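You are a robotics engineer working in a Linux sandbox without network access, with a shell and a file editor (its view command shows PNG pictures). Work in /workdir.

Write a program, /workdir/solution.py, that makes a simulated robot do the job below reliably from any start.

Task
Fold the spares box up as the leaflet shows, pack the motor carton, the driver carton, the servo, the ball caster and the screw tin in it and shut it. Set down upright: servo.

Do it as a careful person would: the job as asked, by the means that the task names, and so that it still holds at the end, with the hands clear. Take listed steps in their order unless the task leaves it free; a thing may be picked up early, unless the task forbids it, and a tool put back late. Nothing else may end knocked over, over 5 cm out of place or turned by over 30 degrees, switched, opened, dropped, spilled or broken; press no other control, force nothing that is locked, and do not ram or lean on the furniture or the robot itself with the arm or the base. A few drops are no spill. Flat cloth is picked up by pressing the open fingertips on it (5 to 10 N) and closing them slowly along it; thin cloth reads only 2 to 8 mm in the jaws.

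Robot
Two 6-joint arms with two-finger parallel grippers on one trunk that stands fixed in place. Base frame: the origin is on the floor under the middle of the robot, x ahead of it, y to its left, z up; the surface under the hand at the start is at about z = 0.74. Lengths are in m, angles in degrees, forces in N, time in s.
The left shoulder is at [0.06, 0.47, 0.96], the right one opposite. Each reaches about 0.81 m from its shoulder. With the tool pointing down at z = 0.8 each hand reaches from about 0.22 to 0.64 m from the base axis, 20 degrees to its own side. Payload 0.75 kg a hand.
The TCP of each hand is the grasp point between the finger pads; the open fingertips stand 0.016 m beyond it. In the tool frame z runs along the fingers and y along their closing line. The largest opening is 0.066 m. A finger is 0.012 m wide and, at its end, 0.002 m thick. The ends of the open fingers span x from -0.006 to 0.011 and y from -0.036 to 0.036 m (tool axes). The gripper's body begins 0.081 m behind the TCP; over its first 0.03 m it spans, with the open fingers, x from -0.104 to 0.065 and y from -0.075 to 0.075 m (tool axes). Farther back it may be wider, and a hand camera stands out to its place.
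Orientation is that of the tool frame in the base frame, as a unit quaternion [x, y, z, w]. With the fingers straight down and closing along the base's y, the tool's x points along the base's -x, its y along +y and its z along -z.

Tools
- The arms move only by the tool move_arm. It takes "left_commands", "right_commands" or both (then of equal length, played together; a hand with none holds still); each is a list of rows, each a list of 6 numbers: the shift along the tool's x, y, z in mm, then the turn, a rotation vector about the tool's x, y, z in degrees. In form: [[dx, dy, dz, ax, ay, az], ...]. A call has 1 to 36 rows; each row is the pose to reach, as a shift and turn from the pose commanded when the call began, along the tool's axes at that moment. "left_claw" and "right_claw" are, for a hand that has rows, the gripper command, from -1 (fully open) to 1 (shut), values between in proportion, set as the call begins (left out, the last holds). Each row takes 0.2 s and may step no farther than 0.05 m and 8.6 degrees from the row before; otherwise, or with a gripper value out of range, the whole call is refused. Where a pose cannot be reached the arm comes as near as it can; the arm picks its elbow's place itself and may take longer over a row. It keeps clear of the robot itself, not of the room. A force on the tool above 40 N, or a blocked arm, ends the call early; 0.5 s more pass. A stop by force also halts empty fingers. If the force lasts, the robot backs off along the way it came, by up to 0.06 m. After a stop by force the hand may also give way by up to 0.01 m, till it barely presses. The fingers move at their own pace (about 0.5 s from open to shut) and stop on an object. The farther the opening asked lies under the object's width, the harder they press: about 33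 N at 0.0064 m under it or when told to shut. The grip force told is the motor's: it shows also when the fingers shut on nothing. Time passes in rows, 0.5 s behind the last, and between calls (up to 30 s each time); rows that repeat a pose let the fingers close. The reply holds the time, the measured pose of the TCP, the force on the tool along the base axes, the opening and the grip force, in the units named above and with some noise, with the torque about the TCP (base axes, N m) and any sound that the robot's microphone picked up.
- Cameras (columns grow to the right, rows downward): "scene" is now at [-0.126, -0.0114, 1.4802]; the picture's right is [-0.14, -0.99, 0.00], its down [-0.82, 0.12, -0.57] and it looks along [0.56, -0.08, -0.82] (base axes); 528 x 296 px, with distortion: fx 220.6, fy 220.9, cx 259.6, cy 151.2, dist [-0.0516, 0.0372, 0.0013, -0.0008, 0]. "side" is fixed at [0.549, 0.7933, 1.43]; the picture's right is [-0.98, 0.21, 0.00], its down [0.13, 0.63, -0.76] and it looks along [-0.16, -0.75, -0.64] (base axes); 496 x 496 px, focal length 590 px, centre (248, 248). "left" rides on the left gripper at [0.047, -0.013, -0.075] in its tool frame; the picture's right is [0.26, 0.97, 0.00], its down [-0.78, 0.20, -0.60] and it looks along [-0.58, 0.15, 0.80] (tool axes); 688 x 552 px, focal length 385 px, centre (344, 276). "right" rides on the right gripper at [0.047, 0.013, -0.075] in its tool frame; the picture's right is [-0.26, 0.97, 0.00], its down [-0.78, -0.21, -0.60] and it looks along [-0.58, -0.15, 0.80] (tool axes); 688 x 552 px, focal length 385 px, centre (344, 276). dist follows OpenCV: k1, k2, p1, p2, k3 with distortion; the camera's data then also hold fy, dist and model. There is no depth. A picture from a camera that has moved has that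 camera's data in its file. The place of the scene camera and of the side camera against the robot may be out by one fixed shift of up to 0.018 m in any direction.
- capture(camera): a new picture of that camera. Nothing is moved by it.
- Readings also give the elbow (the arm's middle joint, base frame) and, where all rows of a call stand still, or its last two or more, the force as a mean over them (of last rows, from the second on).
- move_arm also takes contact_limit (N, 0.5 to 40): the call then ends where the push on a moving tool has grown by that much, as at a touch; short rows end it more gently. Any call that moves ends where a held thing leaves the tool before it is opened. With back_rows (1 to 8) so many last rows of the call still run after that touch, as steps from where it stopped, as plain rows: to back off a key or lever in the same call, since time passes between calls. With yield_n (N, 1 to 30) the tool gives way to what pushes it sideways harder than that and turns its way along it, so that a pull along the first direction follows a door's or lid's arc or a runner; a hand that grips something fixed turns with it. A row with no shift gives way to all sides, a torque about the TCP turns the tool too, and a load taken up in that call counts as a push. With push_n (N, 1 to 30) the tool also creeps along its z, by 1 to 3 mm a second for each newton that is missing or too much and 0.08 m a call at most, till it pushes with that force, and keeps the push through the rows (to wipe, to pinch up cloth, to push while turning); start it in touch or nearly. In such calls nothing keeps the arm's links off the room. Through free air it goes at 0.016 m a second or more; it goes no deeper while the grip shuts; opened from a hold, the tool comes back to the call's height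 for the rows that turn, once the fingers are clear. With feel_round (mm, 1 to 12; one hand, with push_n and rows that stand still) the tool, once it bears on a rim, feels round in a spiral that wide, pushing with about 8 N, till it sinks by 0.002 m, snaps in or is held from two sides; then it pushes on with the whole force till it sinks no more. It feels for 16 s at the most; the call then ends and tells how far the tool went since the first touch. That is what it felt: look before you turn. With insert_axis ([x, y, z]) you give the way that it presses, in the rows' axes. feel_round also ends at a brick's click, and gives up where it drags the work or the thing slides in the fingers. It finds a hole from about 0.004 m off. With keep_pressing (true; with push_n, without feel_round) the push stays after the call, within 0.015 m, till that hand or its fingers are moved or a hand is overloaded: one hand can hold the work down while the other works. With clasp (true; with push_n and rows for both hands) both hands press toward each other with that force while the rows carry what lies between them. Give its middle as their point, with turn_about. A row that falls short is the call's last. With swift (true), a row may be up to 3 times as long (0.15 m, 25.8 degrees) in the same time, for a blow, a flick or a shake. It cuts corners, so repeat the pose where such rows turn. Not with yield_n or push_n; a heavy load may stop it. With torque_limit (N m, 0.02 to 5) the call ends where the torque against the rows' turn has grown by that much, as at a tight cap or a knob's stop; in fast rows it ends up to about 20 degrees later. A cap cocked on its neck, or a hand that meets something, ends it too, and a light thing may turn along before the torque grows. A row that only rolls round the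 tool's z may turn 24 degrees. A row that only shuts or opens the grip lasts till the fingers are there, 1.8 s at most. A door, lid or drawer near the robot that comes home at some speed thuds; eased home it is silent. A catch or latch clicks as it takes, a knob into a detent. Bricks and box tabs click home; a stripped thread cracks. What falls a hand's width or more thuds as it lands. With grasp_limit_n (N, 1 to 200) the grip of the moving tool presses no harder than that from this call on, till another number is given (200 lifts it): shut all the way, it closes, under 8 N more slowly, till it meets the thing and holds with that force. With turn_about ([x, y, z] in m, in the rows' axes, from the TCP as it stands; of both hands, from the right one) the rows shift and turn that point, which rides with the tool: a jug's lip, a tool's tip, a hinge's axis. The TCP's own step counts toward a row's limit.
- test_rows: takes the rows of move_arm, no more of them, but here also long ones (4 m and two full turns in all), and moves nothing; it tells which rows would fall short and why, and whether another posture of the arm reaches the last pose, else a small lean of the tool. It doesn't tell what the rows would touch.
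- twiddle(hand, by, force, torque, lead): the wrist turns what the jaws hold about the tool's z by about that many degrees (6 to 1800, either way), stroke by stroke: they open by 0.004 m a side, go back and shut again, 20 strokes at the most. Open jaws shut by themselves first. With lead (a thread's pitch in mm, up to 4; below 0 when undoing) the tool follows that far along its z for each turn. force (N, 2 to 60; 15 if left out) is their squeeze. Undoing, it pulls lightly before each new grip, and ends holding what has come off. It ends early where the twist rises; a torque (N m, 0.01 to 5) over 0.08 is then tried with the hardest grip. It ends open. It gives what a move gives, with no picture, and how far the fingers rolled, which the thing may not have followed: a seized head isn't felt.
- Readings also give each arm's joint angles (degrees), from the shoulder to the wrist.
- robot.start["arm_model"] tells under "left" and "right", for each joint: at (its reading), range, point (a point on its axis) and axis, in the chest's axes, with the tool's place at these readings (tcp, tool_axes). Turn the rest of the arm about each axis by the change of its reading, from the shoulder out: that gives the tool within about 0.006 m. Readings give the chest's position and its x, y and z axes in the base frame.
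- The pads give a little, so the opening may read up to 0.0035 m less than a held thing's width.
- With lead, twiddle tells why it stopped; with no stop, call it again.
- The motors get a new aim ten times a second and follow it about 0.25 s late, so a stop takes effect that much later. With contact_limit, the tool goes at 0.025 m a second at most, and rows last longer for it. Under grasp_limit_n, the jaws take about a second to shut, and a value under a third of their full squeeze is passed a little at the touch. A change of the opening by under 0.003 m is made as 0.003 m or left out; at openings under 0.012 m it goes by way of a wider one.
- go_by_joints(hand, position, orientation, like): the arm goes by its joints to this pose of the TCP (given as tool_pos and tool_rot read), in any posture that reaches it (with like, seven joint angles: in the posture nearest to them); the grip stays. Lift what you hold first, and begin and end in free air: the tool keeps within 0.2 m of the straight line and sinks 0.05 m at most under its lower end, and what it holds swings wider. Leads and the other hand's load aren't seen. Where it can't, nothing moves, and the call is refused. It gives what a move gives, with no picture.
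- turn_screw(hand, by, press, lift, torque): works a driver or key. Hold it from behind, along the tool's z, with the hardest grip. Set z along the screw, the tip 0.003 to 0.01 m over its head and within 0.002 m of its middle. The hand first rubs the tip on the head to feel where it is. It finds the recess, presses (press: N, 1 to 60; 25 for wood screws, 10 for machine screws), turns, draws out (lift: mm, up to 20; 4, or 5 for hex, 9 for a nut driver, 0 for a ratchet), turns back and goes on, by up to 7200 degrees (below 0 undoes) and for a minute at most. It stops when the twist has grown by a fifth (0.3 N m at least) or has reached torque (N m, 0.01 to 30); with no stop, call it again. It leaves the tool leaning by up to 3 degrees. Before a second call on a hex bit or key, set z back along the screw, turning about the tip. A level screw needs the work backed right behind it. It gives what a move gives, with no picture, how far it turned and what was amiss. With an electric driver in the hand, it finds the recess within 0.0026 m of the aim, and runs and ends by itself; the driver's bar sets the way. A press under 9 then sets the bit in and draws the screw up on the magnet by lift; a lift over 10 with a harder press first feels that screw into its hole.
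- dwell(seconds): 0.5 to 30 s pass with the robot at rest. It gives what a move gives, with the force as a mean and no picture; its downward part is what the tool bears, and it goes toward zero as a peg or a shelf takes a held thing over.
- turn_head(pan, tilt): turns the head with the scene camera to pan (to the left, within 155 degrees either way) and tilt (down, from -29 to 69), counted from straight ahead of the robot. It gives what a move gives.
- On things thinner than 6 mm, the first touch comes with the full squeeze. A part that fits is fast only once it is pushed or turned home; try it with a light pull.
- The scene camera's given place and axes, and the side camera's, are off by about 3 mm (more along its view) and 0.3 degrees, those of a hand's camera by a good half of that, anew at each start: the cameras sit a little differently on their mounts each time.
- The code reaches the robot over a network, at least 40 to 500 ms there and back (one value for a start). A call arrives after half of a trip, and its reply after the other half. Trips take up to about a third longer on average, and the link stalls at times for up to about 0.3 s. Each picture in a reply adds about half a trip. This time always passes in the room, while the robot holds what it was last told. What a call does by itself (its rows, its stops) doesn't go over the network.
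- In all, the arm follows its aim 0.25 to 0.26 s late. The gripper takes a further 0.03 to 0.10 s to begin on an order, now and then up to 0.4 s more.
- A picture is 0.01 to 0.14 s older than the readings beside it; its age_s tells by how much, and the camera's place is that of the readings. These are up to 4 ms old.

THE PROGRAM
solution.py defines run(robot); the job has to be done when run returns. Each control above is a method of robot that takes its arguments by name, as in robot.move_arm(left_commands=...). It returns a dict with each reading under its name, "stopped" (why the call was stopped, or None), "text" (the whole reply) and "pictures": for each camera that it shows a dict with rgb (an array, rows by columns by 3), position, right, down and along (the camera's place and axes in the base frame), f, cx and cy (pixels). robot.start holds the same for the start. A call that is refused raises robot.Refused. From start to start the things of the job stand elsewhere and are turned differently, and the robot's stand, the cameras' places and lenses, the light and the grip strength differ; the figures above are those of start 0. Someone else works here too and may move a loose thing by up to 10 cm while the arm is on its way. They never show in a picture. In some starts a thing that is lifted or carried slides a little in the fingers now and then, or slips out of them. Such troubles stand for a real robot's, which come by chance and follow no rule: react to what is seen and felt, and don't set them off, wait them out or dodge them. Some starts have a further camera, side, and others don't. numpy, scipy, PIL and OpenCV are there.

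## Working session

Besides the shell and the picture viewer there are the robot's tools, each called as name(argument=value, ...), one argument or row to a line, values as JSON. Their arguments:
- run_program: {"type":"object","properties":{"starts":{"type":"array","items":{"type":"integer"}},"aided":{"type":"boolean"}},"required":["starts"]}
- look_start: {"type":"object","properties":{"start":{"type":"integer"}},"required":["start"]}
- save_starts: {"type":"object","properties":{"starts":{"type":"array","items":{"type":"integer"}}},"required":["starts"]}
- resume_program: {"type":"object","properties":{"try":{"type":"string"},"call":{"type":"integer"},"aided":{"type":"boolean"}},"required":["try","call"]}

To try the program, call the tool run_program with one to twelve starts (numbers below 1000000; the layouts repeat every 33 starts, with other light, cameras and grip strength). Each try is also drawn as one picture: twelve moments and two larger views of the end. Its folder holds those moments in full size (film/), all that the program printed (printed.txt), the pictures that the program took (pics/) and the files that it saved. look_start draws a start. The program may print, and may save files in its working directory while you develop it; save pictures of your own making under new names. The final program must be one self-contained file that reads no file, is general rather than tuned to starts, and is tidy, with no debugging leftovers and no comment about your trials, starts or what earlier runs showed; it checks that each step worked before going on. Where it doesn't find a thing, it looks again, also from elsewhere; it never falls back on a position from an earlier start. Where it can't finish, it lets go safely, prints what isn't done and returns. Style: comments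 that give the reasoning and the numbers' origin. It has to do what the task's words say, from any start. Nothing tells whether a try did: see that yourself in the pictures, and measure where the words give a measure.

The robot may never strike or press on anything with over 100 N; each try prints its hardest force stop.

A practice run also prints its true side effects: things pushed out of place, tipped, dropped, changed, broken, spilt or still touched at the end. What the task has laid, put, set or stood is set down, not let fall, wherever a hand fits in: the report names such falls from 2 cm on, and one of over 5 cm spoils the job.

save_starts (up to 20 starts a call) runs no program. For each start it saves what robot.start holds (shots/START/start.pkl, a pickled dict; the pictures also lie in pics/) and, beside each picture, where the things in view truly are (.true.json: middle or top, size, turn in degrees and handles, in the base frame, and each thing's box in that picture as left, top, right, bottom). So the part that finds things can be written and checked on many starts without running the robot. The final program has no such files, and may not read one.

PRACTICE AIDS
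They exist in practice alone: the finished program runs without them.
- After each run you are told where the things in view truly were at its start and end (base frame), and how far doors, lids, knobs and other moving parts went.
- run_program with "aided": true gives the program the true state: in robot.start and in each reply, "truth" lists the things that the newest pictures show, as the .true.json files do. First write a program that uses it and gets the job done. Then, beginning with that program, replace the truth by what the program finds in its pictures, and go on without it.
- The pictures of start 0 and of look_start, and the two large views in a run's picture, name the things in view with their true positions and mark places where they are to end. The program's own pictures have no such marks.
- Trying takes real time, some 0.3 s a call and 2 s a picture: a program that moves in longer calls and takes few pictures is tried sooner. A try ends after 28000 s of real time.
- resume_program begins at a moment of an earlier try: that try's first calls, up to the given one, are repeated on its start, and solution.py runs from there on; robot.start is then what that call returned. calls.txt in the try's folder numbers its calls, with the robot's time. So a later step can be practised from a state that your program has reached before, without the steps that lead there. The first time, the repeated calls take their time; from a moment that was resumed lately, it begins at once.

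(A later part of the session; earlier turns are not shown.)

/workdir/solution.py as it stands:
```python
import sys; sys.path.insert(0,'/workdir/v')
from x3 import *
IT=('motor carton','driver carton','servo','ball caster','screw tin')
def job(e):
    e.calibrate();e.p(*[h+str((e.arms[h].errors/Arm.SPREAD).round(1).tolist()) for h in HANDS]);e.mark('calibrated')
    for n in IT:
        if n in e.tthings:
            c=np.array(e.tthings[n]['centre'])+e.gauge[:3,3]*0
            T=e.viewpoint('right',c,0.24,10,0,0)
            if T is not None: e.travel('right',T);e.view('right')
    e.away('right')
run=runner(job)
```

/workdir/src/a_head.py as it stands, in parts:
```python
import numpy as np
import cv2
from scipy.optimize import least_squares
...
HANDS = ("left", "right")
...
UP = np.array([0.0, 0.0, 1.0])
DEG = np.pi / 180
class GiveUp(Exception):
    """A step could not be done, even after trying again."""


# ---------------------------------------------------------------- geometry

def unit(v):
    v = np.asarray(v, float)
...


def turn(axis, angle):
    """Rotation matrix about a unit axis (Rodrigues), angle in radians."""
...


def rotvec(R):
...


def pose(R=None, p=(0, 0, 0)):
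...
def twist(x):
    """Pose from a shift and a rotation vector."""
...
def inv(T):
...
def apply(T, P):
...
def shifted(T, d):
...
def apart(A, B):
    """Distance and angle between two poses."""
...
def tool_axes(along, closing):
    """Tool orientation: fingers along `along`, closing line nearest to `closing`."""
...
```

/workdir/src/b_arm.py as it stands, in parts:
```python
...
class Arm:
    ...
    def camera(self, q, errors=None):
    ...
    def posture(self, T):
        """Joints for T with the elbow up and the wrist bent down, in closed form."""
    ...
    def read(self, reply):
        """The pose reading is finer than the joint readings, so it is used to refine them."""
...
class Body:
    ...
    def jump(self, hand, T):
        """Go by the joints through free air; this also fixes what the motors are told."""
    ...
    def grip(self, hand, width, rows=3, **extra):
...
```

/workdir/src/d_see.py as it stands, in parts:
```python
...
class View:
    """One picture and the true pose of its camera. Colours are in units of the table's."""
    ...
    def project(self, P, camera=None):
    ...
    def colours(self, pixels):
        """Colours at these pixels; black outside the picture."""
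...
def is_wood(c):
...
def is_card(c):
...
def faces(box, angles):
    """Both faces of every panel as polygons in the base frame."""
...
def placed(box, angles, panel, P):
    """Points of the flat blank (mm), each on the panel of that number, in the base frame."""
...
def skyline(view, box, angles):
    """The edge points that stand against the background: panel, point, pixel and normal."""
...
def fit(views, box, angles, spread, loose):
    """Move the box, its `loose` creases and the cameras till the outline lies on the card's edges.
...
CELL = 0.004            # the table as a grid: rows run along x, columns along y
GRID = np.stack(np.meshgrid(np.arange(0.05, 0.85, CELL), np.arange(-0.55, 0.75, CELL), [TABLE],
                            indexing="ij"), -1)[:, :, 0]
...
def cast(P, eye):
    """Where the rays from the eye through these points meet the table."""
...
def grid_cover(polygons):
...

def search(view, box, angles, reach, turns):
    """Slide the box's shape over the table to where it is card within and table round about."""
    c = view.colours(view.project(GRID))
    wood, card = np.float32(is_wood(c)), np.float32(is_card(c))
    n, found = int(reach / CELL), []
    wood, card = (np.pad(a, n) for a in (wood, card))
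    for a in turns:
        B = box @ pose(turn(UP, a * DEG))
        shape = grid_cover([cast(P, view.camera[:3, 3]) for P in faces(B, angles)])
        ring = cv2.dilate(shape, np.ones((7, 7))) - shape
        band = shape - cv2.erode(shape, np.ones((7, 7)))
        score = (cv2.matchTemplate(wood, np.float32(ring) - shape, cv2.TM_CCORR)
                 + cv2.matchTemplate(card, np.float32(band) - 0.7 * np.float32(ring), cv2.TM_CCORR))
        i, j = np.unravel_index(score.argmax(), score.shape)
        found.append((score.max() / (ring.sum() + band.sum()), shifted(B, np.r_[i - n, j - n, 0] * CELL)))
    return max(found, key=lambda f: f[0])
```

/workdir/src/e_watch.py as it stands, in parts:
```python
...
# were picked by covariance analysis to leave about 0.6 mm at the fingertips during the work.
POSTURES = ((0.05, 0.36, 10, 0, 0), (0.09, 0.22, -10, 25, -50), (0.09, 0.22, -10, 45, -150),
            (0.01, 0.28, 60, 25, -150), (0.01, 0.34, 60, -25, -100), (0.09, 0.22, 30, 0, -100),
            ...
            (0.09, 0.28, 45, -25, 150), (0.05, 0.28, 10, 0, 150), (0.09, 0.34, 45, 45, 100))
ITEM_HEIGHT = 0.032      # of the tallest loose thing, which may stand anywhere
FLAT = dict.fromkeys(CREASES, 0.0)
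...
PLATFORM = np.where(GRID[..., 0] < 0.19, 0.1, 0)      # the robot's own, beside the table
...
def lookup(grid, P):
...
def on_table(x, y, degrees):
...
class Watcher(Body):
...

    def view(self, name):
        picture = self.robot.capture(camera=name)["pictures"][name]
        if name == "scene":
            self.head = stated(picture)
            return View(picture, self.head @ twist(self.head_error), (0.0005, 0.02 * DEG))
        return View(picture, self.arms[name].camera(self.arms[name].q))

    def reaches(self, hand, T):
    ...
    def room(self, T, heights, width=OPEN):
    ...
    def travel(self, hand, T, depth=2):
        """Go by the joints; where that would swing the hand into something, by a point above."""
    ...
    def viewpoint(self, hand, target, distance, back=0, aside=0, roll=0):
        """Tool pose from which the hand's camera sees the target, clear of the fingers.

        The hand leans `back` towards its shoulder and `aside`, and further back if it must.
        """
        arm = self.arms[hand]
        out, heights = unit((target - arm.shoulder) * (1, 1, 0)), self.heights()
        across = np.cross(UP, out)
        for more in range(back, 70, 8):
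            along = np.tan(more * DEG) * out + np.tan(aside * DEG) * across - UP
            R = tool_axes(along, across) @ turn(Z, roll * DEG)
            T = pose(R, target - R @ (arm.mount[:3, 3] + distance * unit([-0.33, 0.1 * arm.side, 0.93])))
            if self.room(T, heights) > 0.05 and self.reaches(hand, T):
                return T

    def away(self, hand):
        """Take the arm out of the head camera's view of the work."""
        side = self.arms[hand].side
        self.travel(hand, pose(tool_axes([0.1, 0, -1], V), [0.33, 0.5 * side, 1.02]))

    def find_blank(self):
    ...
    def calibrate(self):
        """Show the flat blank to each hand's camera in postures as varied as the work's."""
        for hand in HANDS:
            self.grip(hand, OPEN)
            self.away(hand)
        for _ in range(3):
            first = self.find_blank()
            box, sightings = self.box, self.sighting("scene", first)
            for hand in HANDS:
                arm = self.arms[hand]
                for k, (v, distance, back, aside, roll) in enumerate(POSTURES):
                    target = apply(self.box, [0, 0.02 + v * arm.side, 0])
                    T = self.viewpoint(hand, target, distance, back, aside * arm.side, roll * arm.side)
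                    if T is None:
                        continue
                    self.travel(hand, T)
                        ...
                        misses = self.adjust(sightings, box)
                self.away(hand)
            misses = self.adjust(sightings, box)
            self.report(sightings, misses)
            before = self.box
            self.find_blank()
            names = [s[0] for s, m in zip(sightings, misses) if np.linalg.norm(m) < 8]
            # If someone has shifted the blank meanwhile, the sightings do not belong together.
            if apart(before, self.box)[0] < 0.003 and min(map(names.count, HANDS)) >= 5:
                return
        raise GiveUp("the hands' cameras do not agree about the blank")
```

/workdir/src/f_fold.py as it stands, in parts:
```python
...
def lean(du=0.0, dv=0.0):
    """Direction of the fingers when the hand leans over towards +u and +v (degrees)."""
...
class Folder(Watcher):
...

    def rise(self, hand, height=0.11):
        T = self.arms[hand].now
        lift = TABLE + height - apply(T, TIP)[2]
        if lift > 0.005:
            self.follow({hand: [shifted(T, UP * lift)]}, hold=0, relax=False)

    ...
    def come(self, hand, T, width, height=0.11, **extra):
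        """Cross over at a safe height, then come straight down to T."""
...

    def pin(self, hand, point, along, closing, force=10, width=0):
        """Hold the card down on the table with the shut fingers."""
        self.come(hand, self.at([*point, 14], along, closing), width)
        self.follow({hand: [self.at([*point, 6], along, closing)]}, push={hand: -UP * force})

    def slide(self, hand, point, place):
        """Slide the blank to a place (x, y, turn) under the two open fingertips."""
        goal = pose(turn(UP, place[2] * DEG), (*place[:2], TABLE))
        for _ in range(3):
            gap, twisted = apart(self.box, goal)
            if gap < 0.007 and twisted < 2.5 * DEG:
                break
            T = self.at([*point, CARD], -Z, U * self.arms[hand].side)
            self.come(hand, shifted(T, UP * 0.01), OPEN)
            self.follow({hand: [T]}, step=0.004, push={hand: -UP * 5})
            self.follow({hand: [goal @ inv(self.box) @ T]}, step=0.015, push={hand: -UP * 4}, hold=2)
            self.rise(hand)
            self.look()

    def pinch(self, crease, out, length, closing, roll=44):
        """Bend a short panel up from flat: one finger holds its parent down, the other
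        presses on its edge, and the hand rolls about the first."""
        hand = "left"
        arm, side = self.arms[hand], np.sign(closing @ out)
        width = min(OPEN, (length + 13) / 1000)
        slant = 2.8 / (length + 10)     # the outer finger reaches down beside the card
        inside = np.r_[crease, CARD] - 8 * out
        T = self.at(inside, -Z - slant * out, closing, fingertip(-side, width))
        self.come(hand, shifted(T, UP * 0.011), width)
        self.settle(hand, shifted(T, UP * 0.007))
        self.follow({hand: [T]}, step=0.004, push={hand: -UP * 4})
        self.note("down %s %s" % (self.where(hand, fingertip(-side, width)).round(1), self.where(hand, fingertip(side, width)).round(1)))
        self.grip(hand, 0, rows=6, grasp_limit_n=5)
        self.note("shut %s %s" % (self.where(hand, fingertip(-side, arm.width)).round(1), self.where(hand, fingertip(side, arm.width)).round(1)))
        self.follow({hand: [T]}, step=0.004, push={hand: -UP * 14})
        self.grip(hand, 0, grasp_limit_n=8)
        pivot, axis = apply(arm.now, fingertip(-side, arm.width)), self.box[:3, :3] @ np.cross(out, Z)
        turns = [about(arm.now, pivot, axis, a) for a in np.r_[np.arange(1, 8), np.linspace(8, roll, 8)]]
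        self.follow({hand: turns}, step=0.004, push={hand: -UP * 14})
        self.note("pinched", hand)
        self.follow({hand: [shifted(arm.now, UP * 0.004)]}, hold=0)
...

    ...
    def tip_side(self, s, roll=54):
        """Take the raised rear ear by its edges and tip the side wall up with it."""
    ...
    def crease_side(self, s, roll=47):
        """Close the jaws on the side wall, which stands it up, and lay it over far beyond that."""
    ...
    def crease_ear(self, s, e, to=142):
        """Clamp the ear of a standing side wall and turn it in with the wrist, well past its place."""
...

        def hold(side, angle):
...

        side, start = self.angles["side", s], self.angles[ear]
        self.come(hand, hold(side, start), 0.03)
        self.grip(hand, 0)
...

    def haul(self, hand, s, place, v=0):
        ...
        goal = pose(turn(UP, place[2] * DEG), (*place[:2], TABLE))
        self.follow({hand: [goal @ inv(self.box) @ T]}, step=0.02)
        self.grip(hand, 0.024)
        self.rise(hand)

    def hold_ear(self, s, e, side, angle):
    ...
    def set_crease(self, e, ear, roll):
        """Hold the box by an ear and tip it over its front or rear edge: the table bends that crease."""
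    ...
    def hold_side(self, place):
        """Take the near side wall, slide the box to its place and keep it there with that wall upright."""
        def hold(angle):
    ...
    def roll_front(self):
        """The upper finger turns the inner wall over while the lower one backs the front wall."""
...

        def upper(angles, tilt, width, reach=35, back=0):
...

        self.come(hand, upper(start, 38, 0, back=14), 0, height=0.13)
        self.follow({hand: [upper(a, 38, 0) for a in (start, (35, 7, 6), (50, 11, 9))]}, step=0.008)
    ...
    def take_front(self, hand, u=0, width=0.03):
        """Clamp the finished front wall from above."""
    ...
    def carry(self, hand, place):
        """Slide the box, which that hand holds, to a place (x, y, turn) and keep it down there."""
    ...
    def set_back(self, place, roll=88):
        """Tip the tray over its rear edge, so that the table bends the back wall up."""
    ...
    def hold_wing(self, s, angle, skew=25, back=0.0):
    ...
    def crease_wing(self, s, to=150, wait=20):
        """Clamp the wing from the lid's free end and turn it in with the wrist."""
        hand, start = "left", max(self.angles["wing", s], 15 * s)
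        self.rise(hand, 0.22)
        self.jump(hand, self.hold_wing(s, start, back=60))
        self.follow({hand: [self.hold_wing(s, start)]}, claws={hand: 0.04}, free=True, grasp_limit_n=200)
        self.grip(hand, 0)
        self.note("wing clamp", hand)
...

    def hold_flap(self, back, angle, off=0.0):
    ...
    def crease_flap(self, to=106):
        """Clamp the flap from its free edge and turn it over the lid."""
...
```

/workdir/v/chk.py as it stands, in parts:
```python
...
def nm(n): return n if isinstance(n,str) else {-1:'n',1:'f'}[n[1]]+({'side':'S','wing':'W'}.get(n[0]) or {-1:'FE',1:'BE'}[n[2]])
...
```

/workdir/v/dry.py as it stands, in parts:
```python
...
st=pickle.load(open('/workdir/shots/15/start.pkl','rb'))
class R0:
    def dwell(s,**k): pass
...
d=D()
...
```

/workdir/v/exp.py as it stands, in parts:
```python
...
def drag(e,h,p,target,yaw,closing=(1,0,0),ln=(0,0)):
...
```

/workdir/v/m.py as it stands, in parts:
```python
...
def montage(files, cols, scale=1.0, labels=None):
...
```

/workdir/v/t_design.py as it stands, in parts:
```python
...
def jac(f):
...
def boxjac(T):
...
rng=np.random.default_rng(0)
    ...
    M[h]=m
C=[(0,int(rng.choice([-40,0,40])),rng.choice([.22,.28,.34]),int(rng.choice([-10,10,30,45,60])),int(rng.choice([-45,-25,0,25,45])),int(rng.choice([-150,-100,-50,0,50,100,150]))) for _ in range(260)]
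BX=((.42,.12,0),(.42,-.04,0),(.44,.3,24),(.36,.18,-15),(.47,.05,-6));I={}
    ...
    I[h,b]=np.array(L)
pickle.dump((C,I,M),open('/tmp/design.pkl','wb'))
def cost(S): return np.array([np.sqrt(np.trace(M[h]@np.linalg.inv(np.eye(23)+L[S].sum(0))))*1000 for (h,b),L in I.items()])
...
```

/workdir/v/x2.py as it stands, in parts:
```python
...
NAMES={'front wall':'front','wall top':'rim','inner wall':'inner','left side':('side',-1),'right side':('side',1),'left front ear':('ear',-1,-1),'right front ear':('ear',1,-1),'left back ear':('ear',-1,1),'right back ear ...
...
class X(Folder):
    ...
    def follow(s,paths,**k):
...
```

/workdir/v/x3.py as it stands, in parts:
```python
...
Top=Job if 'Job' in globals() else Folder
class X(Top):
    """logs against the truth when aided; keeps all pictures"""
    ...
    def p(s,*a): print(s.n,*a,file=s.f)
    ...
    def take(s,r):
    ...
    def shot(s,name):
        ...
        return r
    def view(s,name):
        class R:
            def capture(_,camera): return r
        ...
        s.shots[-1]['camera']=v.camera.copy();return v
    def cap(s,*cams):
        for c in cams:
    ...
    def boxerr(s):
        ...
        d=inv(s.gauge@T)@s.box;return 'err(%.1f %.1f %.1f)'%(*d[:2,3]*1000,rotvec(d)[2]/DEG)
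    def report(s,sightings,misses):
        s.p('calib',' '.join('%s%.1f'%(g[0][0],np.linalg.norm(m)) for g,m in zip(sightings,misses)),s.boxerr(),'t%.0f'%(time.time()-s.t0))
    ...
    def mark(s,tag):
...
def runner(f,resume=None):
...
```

```bash
cd /workdir && python3 - <<'E'
s=open('src/e_watch.py').read()
a=s.index("        for more in range(back, 70, 8):");b=s.index("    def away(")
s=s[:a]+'''        for more, farther in sorted(product(range(0, 48, 8), (0, 0.04, 0.08)), key=lambda c: c[0] + 200 * c[1]):
            along = np.tan(min(back + more, 65) * DEG) * out + np.tan(aside * DEG) * across - UP
            R = tool_axes(along, across) @ turn(Z, roll * DEG)
            sight = (distance + farther) * unit([-0.42, 0.11 * arm.side, 0.9])
            T = pose(R, target - R @ (arm.mount[:3, 3] + sight))
            if self.room(T, heights) > 0.035 and self.reaches(hand, T):
                return T

'''+s[b:]
s=s.replace('''    def view(self, name):
''','''    def view(self, name):
        if name != "scene":
            self.take(self.robot.dwell(seconds=0.5))      # the wrist is still settling after a move
''')
open('src/e_watch.py','w').write(s)
s=open('src/a_head.py').read()
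s=s.replace("import numpy as np\n","from itertools import product\n\nimport numpy as np\n")
open('src/a_head.py','w').write(s)
s=open('src/e_watch.py').read()
s=s.replace('''        picture = self.robot.capture(camera=name)["pictures"][name]
''','''        picture = self.picture(name)
''').replace('''    def view(self, name):''','''    def picture(self, name):
        return self.robot.capture(camera=name)["pictures"][name]

    def view(self, name):''')
open('src/e_watch.py','w').write(s)
s=open('v/x3.py').read()
a=s.index("    def view(s,name)");b=s.index("    def cap(")
s=s[:a]+'''    def picture(s,name): return s.shot(name)['pictures'][name]
    def view(s,name):
        v=Top.view(s,name);s.shots[-1]['camera']=v.camera.copy();return v
'''+s[b:]
open('v/x3.py','w').write(s)
s=open('v/t_design.py').read()
a=s.index("C=[(0,int");b=s.index("pickle.dump((C")
s=s[:a]+'''C=[(float(rng.choice([0,.04,.08])),float(rng.choice([.25,.3,.35])),int(rng.choice([-10,10,30,45,60])),int(rng.choice([-45,-25,0,25,45])),int(rng.choice([-150,-100,-50,0,50,100,150]))) for _ in range(300)]
BX=((.42,.12,0),(.42,-.04,0),(.44,.3,24),(.36,.18,-15),(.47,.05,-6));I={}
d.ground=np.maximum(np.clip(2 * (GRID[..., 0] - 0.53), 0, 0.3), PLATFORM);d.angles=dict(FLAT)
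for h in W:
  a=d.arms[h];free=np.median([pickle.load(open(f'shots/{s}/start.pkl','rb'))['pictures'][h]['rgb'][...,0] for s in range(0,33,3)],0)>65;free=cv2.erode(np.uint8(free),np.ones((9,9)))
  v=View(st['pictures'][h],np.eye(4))
  for b in BX:
    d.box=on_table(*b);L=[]
    for vv,D,bk,asd,ro in C:
        T=d.viewpoint(h,apply(d.box,[0,.02+vv*a.side,0]),D,bk,asd*a.side,ro*a.side)
        if T is None: L.append(np.zeros((23,23)));continue
        q=a.posture(T);T,J=jac(lambda e:a.camera(q,e));J=np.c_[J,boxjac(T)];v.camera=T
        pn,P,px,n=skyline(v,d.box,FLAT);k=free[px[:,1].astype(int),px[:,0].astype(int)]>0
        if k.sum()<90: L.append(np.zeros((23,23)));continue
        Pw=placed(d.box,FLAT,pn[k],P[k]);K=np.stack([((v.project(Pw,T@twist(e*1e-5))-px[k])*n[k]).sum(1)/1e-5 for e in np.eye(6)],1)
        cov=np.linalg.inv(K.T@K/2+np.eye(6))+np.diag(np.repeat([3e-4,8e-4],3)**2);L.append(J.T@np.linalg.inv(cov)@J)
    I[h,b]=np.array(L)
'''+s[b:]
open('v/t_design.py','w').write(s)
E
time python3 v/t_design.py
```

```text
left 333 [ -11.   -4.    2. -126.   16. -150.] [ 68.  66. 143. 105. 115. 148.]
right 125 [  31.   20.   44.   -1.   11. -124.] [ 58.  61. 131.  92.  84.  80.]
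(0.0, 0.3, 10, 0, 50) [6.04 6.18 8.72 7.5  5.64 6.2  5.9  6.8  5.87 5.57] 10
(0.0, 0.35, 45, -45, -50) [2.89 2.72 4.16 3.53 2.69 2.58 2.96 3.17 2.74 2.67] 10
(0.08, 0.3, 10, 25, -100) [1.53 1.7  1.87 1.72 1.59 1.76 1.84 2.38 2.07 1.76] 10
(0.08, 0.35, 30, 25, 50) [1.14 1.09 1.39 1.34 1.06 1.26 1.15 1.78 1.52 1.18] 10
(0.04, 0.35, 10, -25, 100) [0.91 0.95 1.17 1.05 0.94 0.96 0.98 1.4  1.11 0.94] 10
(0.08, 0.3, -10, 45, 50) [0.71 0.78 0.94 0.87 0.71 0.81 0.75 1.4  0.89 0.77] 9
(0.0, 0.25, 60, 0, -150) [0.62 0.73 0.73 0.69 0.66 0.71 0.66 1.3  0.78 0.67] 10
(0.08, 0.3, 60, -25, 100) [0.57 0.61 0.73 0.69 0.58 0.6  0.58 1.07 0.64 0.59] 8
(0.08, 0.35, 10, -45, 0) [0.55 0.57 0.71 0.66 0.55 0.56 0.56 0.92 0.58 0.56] 10
(0.0, 0.3, -10, 25, -50) [0.48 0.52 0.61 0.57 0.51 0.53 0.49 0.92 0.55 0.52] 9
(0.08, 0.25, 10, 45, 150) [0.46 0.49 0.58 0.53 0.48 0.5  0.46 0.88 0.54 0.49] 10
(0.08, 0.35, 60, -45, -50) [0.46 0.49 0.58 0.53 0.48 0.47 0.46 0.77 0.5  0.46] 4
real	1m49.024s
user	1m49.089s
sys	0m0.084s
```

```bash
cd /workdir && python3 - <<'E'
s=open('src/e_watch.py').read()
a=s.index("POSTURES = ");b=s.index("ITEM_HEIGHT =")
s=s[:a]+'''POSTURES = ((0, 0.3, 10, 0, 50), (0.04, 0.35, 10, -25, 100), (0.08, 0.3, 60, -25, 100),
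            (0, 0.35, 45, -45, -50), (0.08, 0.35, 10, -45, 0), (0, 0.25, 60, 0, -150),
            (0.08, 0.3, 10, 25, -100), (0, 0.3, -10, 25, -50), (0.08, 0.3, -10, 45, 50),
            (0.08, 0.25, 10, 45, 150), (0.08, 0.35, 30, 25, 50))
'''+s[b:]
open('src/e_watch.py','w').write(s)
E
cat > v/t_ground.py <<'E'
from x3 import *
from m import montage
ims=[]
for d in sys.argv[1:]:
    d='runs/'+d
    M=pickle.load(open(d+'/marks.pkl','rb'));e=X.__new__(X);e.__dict__.update(M[min(M)]);S=pickle.load(open(d+'/shots.pkl','rb'))
    s=[s for s in S if s['cam']=='scene' and s['n']<=min(M)][-1];v=View(s['pic'],s['camera']);c=v.colours(v.project(GRID))
    ims.append(np.ascontiguousarray(np.clip(c[::-1,::-1,::-1]*[60,80,100],0,255).astype(np.uint8)))
    for x,y in ((.65,-.3),(.28,-.3),(.4,-.255),(.68,.15),(.72,.1),(.4,.1),(.84,.3),(.84,-.2),(.4,.55),(.7,.55)): k=lookup(c,np.array([[x,y,0]]))[0];print((x,y),'%.2f %.2f'%(k[1],np.log(k[2]/k[0])),end='  ')
    print()
cv2.imwrite('pics/t.png',montage(ims,3,1.9))
E
python3 v/t_ground.py 047_start20 047_start29 047_start11
```

```text
(0.65, -0.3) 1.38 0.49  (0.28, -0.3) 1.41 0.49  (0.4, -0.255) 1.46 0.49  (0.68, 0.15) 1.53 0.37  (0.72, 0.1) 1.87 0.44  (0.4, 0.1) 2.02 0.53  (0.84, 0.3) 1.80 0.44  (0.84, -0.2) 0.66 0.03  (0.4, 0.55) 1.06 -0.01  (0.7, 0.55) 1.00 -0.04  
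(0.65, -0.3) 1.46 0.46  (0.28, -0.3) 1.53 0.47  (0.4, -0.255) 1.54 0.47  (0.68, 0.15) 1.95 0.48  (0.72, 0.1) 1.91 0.46  (0.4, 0.1) 1.15 -0.00  (0.84, 0.3) 1.70 0.41  (0.84, -0.2) 1.24 0.45  (0.4, 0.55) 1.95 0.57  (0.7, 0.55) 1.37 0.24  
(0.65, -0.3) 1.32 0.49  (0.28, -0.3) 1.40 0.50  (0.4, -0.255) 1.43 0.51  (0.68, 0.15) 1.72 0.42  (0.72, 0.1) 1.85 0.44  (0.4, 0.1) 2.06 0.46  (0.84, 0.3) 1.63 0.42  (0.84, -0.2) 1.06 0.48  (0.4, 0.55) 1.10 0.01  (0.7, 0.55) 1.05 -0.02  
```

View /workdir/pics/t.png

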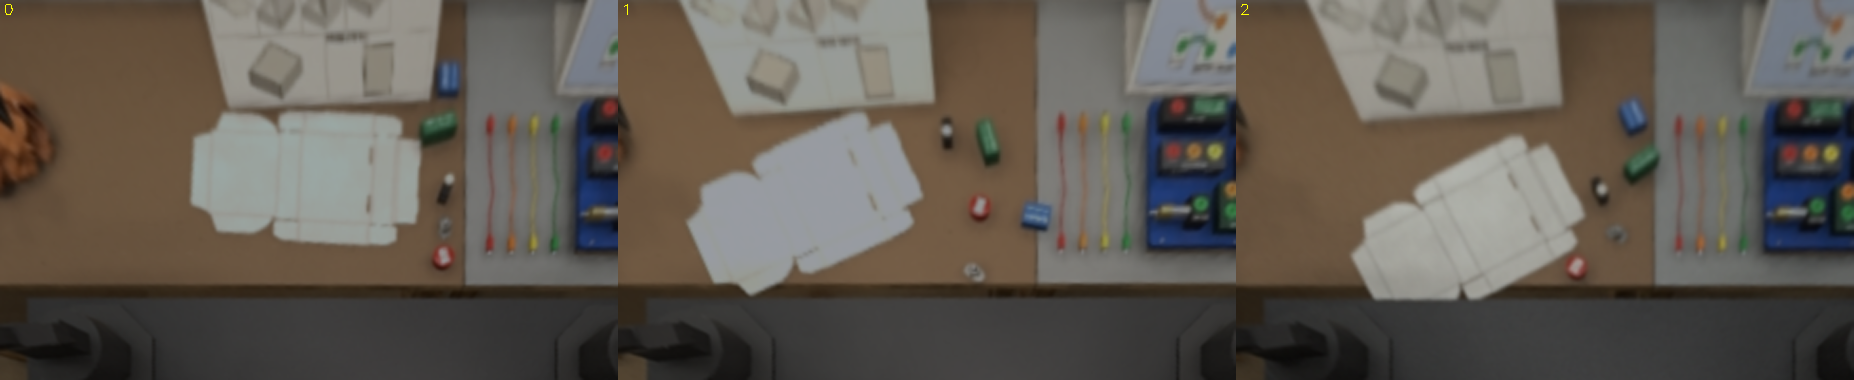

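```bash
cd /workdir && cat > v/t_items0.py <<'E'
from x3 import *
from m import montage
ims=[]
IT=('motor carton','driver carton','servo','ball caster','screw tin')
for d in sys.argv[1:]:
    d='runs/'+d
    M=pickle.load(open(d+'/marks.pkl','rb'));S=[s for s in pickle.load(open(d+'/shots.pkl','rb')) if s['n']>min(M)]
    for s,n in zip(S,IT):
        v=View(s['pic'],s['camera']);t=s['things'][n];c=v.project(apply(s['gauge'],t['centre'])).astype(int)
        im=cv2.copyMakeBorder(s['pic']['rgb'][...,::-1],90,90,90,90,0)[c[1]:c[1]+180,c[0]:c[0]+180];ims.append(im)
        if d.endswith('20'): print(t)
cv2.imwrite('pics/t.png',montage(ims,5,1.8))
E
python3 v/t_items0.py 047_start20 047_start29 047_start11
```

```text
{'name': 'motor carton', 'centre': [0.562, -0.17, 0.755], 'size': [0.07, 0.03, 0.03], 'yaw': -73.0, 'tilt': 0, 'foot_top_z': [0.74, 0.77]}
{'name': 'driver carton', 'centre': [0.668, -0.192, 0.749], 'size': [0.055, 0.042, 0.018], 'yaw': 0.0, 'tilt': 0, 'foot_top_z': [0.74, 0.758]}
{'name': 'servo', 'centre': [0.438, -0.186, 0.755], 'size': [0.054, 0.02, 0.031], 'yaw': -21.0, 'tilt': 0, 'foot_top_z': [0.74, 0.771]}
{'name': 'ball caster', 'centre': [0.37, -0.187, 0.751], 'size': [0.046, 0.026, 0.022], 'yaw': -179.0, 'tilt': 0, 'foot_top_z': [0.74, 0.762]}
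```

View /workdir/pics/t.png

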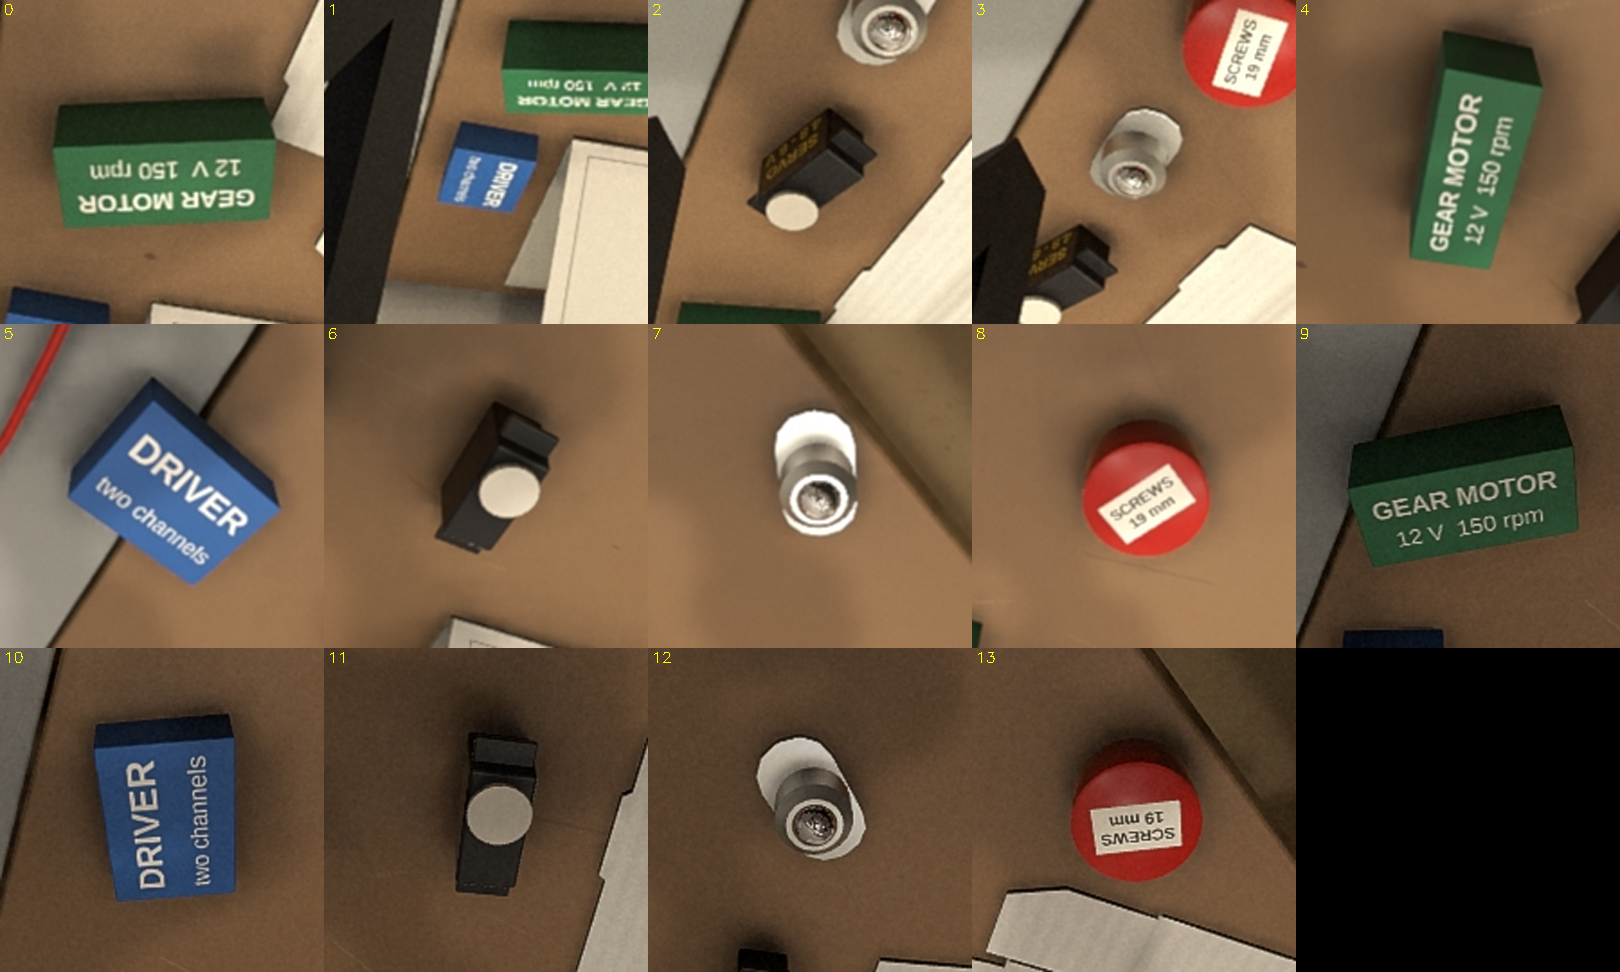

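```bash
cd /workdir; for d in runs/047*; do stat -c '%y %n' $d/solution.py $d/log.txt $d/film.png | cut -c12-19,36-; done; python3 - <<'E'
import sys;sys.path.insert(0,'v')
from x3 import *
from m import montage
S=pickle.load(open('runs/047_start20/shots.pkl','rb'));H=[s for s in S if s['cam']!='scene']
ims=[H[i]['pic']['rgb'][y:y+70,x:x+70,::-1] for i,x,y in ((3,250,330),(3,500,100),(13,230,230),(13,520,60),(6,560,100),(14,330,280))]
cv2.imwrite('pics/t.png',montage([cv2.resize(i,None,fx=4,fy=4,interpolation=cv2.INTER_NEAREST) for i in ims],6,1))
E
```

```text
08:12:22 runs/047_start11/solution.py
08:13:58 runs/047_start11/log.txt
00:00:00 runs/047_start11/film.png
08:12:21 runs/047_start20/solution.py
08:14:30 runs/047_start20/log.txt
00:00:00 runs/047_start20/film.png
08:12:21 runs/047_start29/solution.py
08:13:57 runs/047_start29/log.txt
00:00:00 runs/047_start29/film.png
```

View /workdir/pics/t.png

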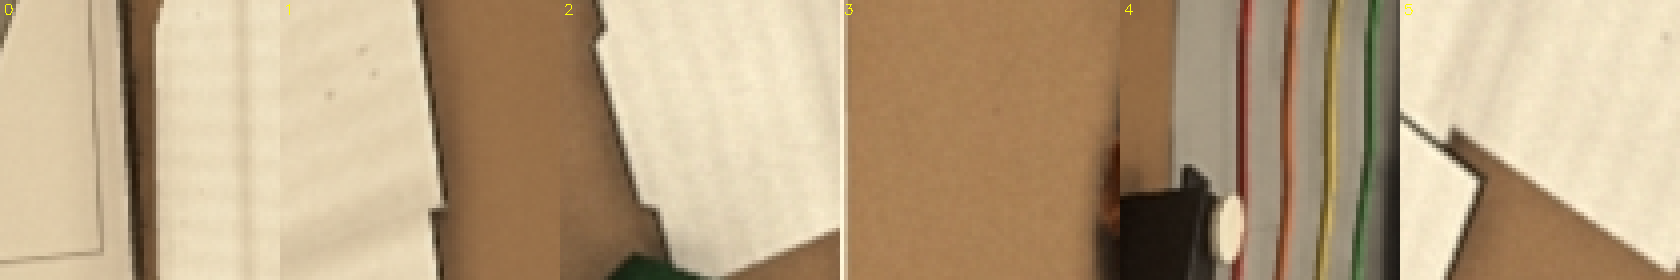

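```bash
cd /workdir && python3 - <<'E'
s=open('src/e_watch.py').read()
s=s.replace('''            self.find_blank()
            names''','''            view = self.find_blank()
            names''').replace('''min(map(names.count, HANDS)) >= 5:
                return
''','''min(map(names.count, HANDS)) >= 5:
                return self.survey(view)
''')
s+='''
    def survey(self, view):
        """Map the brown table, the grey bench to its right, and what stands tall on them."""
        c, x = view.colours(view.project(GRID)), GRID[..., 0]
        blank = cv2.dilate(grid_cover(faces(self.box, self.angles)), np.ones((5, 5))) > 0
        wood = (is_wood(c) & (c[..., 1] > 0.7) | blank) & (x > 0.24)
        rows = (x[:, 0] > 0.27) & (x[:, 0] < 0.78)
        seam = int(np.argmax(wood[rows].mean(0) > 0.4))
        grey = np.median(c[rows, max(seam - 10, 0):max(seam - 2, 1)], (0, 1))
        bench = np.all(abs(np.log(c / grey)) < 0.14, -1)
        bench[:, seam:] = False
        self.seam, self.plain = GRID[0, seam, 1], wood | bench
        self.plain[:, seam - 2:seam + 2] = self.plain[:, seam - 3, None] & self.plain[:, seam + 2, None]
        # The leaflets face the robot and lean back by 29 degrees, so they rise with the distance.
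        tall = cv2.morphologyEx(np.uint8(~self.plain & (x > 0.5)), cv2.MORPH_OPEN, np.ones((31, 5)))
        rise = np.minimum(np.cumsum(cv2.dilate(tall, np.ones((3, 5))), 0) * CELL * 1.9, 0.3)
        self.ground = np.maximum(rise, PLATFORM)
        # Only where the table is known to be brown does white mean card.
        self.brown = cv2.erode(cv2.morphologyEx(np.uint8(wood), cv2.MORPH_CLOSE, np.ones((21, 21))),
                               np.ones((3, 3))) * (rise == 0)
        self.last_seen = c

    def evidence(self, view):
        """For each cell, +1 if the view has card before it and -1 if it has bare table."""
        c = view.colours(view.project(GRID))
        return is_card(c) * self.brown - is_wood(c).astype(int)

    def look(self, hand=None, ranges={}):
        """Measure the box, and the creases that may lie anywhere in their `ranges`.

        The head's camera looks across the box, and that hand's camera along it.
        """
        views = []
        if hand:
            side = self.arms[hand].side
            target = apply(self.box, [0, 0.03, 0.02])
            self.rise(hand)
            self.travel(hand, self.viewpoint(hand, target, 0.42, 12, -10 * side, 40 * side))
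            views.append(self.view(hand))
        views.append(self.view("scene"))
        self.last_seen = views[-1].colours(views[-1].project(GRID))
        self.box, self.angles = self.track(views, ranges)

    def track(self, views, ranges):
        signs, cameras = [self.evidence(v) for v in views], [v.camera for v in views]

        def agreement(box, angles):
            shape = faces(box, angles)
            covered = sum(np.sum(e * grid_cover([cast(P, c[:3, 3]) for P in shape])) for e, c in zip(signs, cameras))
            # Where the pictures cannot tell, the expected angle wins.
            return covered - 0.3 * sum(abs(angles[n] - self.angles[n]) for n in ranges)

        def refine(box):
            angles = dict(self.angles)
            for name in list(ranges) * 2:
                angles = max([angles] + [{**angles, name: a} for a in np.arange(*ranges[name], 4.0)],
                             key=lambda a: agreement(box, a))
            loose = {n: 4 if n in ranges else 1.5 for n in CREASES if n in ranges or abs(angles[n]) > 3}
            for view, camera in zip(views, cameras):
                view.camera = camera
            return fit(views, box, angles, (0.005, 1.5 * DEG), loose)[:2]

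        best = refine(self.box)
        slid = search(views[-1], self.box, best[1], 0.14, range(-36, 37, 3), self.brown)[1]
        gap, turned = apart(slid, best[0])
        if gap > 0.008 or turned > 3 * DEG:
            best = max(best, refine(slid), key=lambda found: agreement(*found))
        return best

    def has_moved(self):
        """Whether table shows where the last look had card: someone has shifted the box."""
        view = self.view("scene")
        shape = grid_cover([cast(P, view.camera[:3, 3]) for P in faces(self.box, self.angles)])
        bare = is_card(self.last_seen) & is_wood(view.colours(view.project(GRID))) & (shape > 0)
        return bare.sum() > 40
'''
s=s.replace('''    def away(self, hand):
        """Take the arm out of the head camera's view of the work."""
        side = self.arms[hand].side
''','''    def above(self, T, way=UP, least=0.0):
        """The pose moved that way till the hand is clear of everything."""
        heights = self.heights()
        for k in np.arange(least, 0.2, 0.01):
            if self.room(shifted(T, k * way), heights) > 0.02:
                break
        return shifted(T, k * way)

    def rise(self, hand):
        T = self.above(self.arms[hand].now)
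        if apart(T, self.arms[hand].now)[0] > 0.005:
            self.follow({hand: [T]}, hold=0, relax=False)

    def away(self, hand):
        """Take the arm out of the other's way and out of the head camera's view of the work."""
        side = self.arms[hand].side
        self.rise(hand)
''')
open('src/e_watch.py','w').write(s)
s=open('src/d_see.py').read()
s=s.replace("def search(view, box, angles, reach, turns):","def search(view, box, angles, reach, turns, brown=1):").replace("np.float32(is_card(c))\n","np.float32(is_card(c) * brown)\n")
open('src/d_see.py','w').write(s)

s=open('src/f_fold.py').read()
a=s.index("    def rise(self");b=s.index("    def pin(self")
s=s[:a]+'''    def come(self, hand, T, width, way=UP, check=True):
        """Cross over above everything, see that the box is still there, and come straight to T."""
        self.rise(hand)
        self.travel(hand, self.above(T, way, 0.04))
        if check and self.has_moved():
            raise Upset("the box has been moved")
        self.follow({hand: [T]}, claws={hand: width}, free=True, grasp_limit_n=200)

'''+s[b:]
a=s.index("    def slide(self");b=s.index("    def pinch(self")
s=s[:a]+'''    def drag(self, places):
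        """Press the open fingertips on the flat blank and lead that spot through these places."""
        hand = "left"
        out = unit((places[0] - self.arms[hand].shoulder) * (1, 1, 0))
        for back in (0, 15, 30, 45):
            R = tool_axes(np.tan(back * DEG) * out - UP, np.cross(UP, out))
            poses = [pose(R, p - R @ TIP) for p in places]
            if all(self.reaches(hand, shifted(T, UP * 0.04)) for T in poses):
                break
        self.come(hand, shifted(poses[0], UP * 0.01), OPEN)
        self.follow({hand: poses[:1]}, step=0.004, push={hand: -UP * 5})
        self.follow({hand: poses[1:]}, step=0.015, push={hand: -UP * 4}, hold=2)

'''+s[b:]
s=s.replace("self.come(hand, upper(start, 38, 0, back=14), 0, height=0.13)","self.come(hand, upper(start, 38, 0, back=14), 0, check=False)")
s=s.replace("self.come(hand, hold(side, start), 0.03)","self.come(hand, hold(side, start), 0.03, check=False)")
s=s.replace('''        self.rise(hand, 0.22)
        self.jump(hand, self.hold_wing(s, start, back=60))
        self.follow({hand: [self.hold_wing(s, start)]}, claws={hand: 0.04}, free=True, grasp_limit_n=200)
''','''        T = self.hold_wing(s, start)
        self.come(hand, T, 0.04, way=-T[:3, 2], check=False)
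''').replace('''        self.rise(hand, 0.22)
        self.jump(hand, self.hold_flap(back, 10, 60))
        self.follow({hand: [self.hold_flap(back, 10)]}, claws={hand: 0.04}, free=True, grasp_limit_n=200)
''','''        T = self.hold_flap(back, 10)
        self.come(hand, T, 0.04, way=-T[:3, 2])
''')
s=s.replace('''        self.follow({hand: [goal @ inv(self.box) @ T]}, step=0.02)
        self.grip(hand, 0.024)
''','''        self.follow({hand: [goal @ inv(self.box) @ T]}, step=0.02)
        self.box = goal
        self.grip(hand, 0.024)
''')
open('src/f_fold.py','w').write(s)
s=open('src/a_head.py').read()
s=s.replace('''    """A step could not be done, even after trying again."""
''','''    """A step could not be done, even after trying again."""


class Upset(Exception):
    """Something unexpected has happened: let go, look again and start the step anew."""
''')
open('src/a_head.py','w').write(s)
E
cat > src/h_job.py <<'E'


# ---------------------------------------------------------------- the job

class Job(Folder):
    """The steps in the leaflet's order, each looked at and repeated till it has worked."""

    def expect(self, hand, **changes):
        pass

    def saw(self, hand, *creases):
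        """Look at creases that were worked on, each given as (name, expected, lowest, highest)."""
        self.angles.update({c[0]: c[1] for c in creases})
        self.look(hand, {c[0]: c[2:] for c in creases})

    def slide_blank(self):
        """Two spots that lie 0.136 m either side of its middle move without moving each other."""
        spots = np.array([(0, -79, CARD), (0, 193, CARD)]) / 1000
        goal = apply(on_table(*SIDES_PLACE), spots)
        for _ in range(8):
            now = apply(self.box, spots)
            miss = goal - now
            if abs(miss[:, 0]).max() < 0.008 and abs(miss[:, 1]).max() < 0.015:
                return
            k = int(miss[:, 1].sum() > 0)       # pulled by its leading end, it keeps straight
            if miss[1 - k, 0] < -0.015:         # first away from the leaflet
                k, places = 1 - k, [now[1 - k] + miss[1 - k] * U]
            elif abs(miss[k, 1]) > 0.015:
                places = [now[k] + min(miss[k, 0], 0) * U, goal[k]]
            else:
                k = int(np.argmax(abs(miss[:, 0])))
                places = [goal[k]]
            self.drag([now[k], *places])
            # The other spot stays where it was, but for the pull along the blank.
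            along = unit(places[-1] - now[1 - k]) * (2 * k - 1)
            R = turn(UP, np.arctan2(-along[0], along[1]))
            self.box = pose(R, places[-1] - R @ spots[k])
            self.saw("left")
        raise GiveUp("the blank does not slide to the place of work")

    def raise_side(self, s):
        side, ear = ("side", s), ("ear", s, REAR)
        for _ in range(7):
            angle = self.angles[side]
            if angle > 72:
                return
            if angle > 36:
                self.crease_side(s)
                self.saw("left", (side, 80, 20, 96), (ear, self.angles[ear], 0, 60))
            elif self.angles[ear] < 12:
                self.pinch((115.5 * s, 73.5), V, 52.7, V)
                self.saw("left", (ear, 18, 0, 44), (side, angle, 0, 40))
            else:
                self.tip_side(s)
                self.saw("left", (side, 0.55 * angle + 24, 0, 96), (ear, self.angles[ear], 0, 60))
        raise GiveUp("a side wall does not stay up")

    def tuck_ears(self, s):
        along = lean(20, -42) if s == NEAR else lean(0, -40)
        closing = turn(along, 30 * DEG * (s == NEAR)) @ np.cross(Z, along)
        for _ in range(3):
            todo = [e for e in (REAR, FRONT) if self.angles["ear", s, e] < 65]
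            if not todo:
                return
            self.pin("right", (72, -162) if s == NEAR else (-55, -158), along, closing, force=8)
            for e in todo:
                self.crease_ear(s, e)
                self.angles["ear", s, e] = 80
            self.away("right")
            self.saw("left", *[(("ear", s, e), 80, 0, 96) for e in todo], (("side", s), 81, 60, 96))
        raise GiveUp("an ear does not stay in")

    def fold_front(self):
        self.set_crease(FRONT, ("ear", NEAR, REAR), 55)
        self.saw("left", ("front", 19, 0, 44), ("rim", 2, 0, 20))
        self.hold_side(FRONT_PLACE)
        self.roll_front()
        self.away("right")
        self.grip("left", 0.024)
        self.angles.update({("side", s): 88.5 for s in (NEAR, FAR)})
        self.saw("left", ("front", 90, 0, 94), ("rim", 79, 0, 94), ("inner", 100, 0, 104))

    def raise_back(self):
        self.set_back(LID_PLACE)
        self.saw("left", ("back", 37, 0, 64), ("lid", 0, -8, 24))

    def fold_wings(self):
        self.away("left")
        self.take_front("right")
        for s, yaw in ((NEAR, -20), (FAR, 6)):
            self.carry("right", (*LID_PLACE[:2], yaw))
            self.crease_wing(s)
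            self.saw("left", (("wing", s), 87, 0, 112))
        self.carry("right", (*LID_PLACE[:2], -6))
        self.grip("right", 0.04)
        self.away("right")
        self.saw(None)

    def fold_flap(self):
        self.crease_flap()
        self.saw("left", ("flap", 62, 0, 100), ("back", self.angles["back"], 10, 64))


SIDES_PLACE = (0.388, 0.17, 0)
EARS_PLACE = (0.36, 0.17, 0)
FRONT_PLACE = (0.39, 0.08, 0)
LID_PLACE = (0.38, 0.06, 0)
E
python3 - <<'E'
s=open('/workdir/v/x3.py').read()
s=s.replace("    def report(",'''    def look(s,hand=None,ranges={}):
        t=time.time();Top.look(s,hand,ranges);s.shots[-1]['ranges']=ranges;s.shots[-1]['hand']=hand
        s.p('look',s.boxerr(),' '.join('%s=%.0f%s'%(nm(k),v,'/%.0f'%s.tang[k] if k in s.tang else '') for k,v in s.angles.items() if k in ranges or abs(v-s.tang.get(k,v))>2.5),'(%.3f %.3f %.0f)'%(*s.box[:2,3],rotvec(s.box)[2]/DEG))
        if getattr(s,'cheat',0):
            for k,v in s.tang.items():
                if abs(v-s.angles[k])>6 and any(NAMES.get(t['name'][11:])==k for t in s.fresh): s.angles[k]=v
    def report(''')
open('/workdir/v/x3.py','w').write(s)
E
cat > solution.py <<'E'
import sys; sys.path.insert(0,'/workdir/v')
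from x3 import *
def job(e):
    e.cheat=1
    e.calibrate();e.mark('calibrated')
    e.slide_blank();e.mark('slid')
    for s in (NEAR,FAR): e.raise_side(s)
    e.mark('sides')
run=runner(job)
E
python3 -c "import solution"
```

```text
(no output)
```

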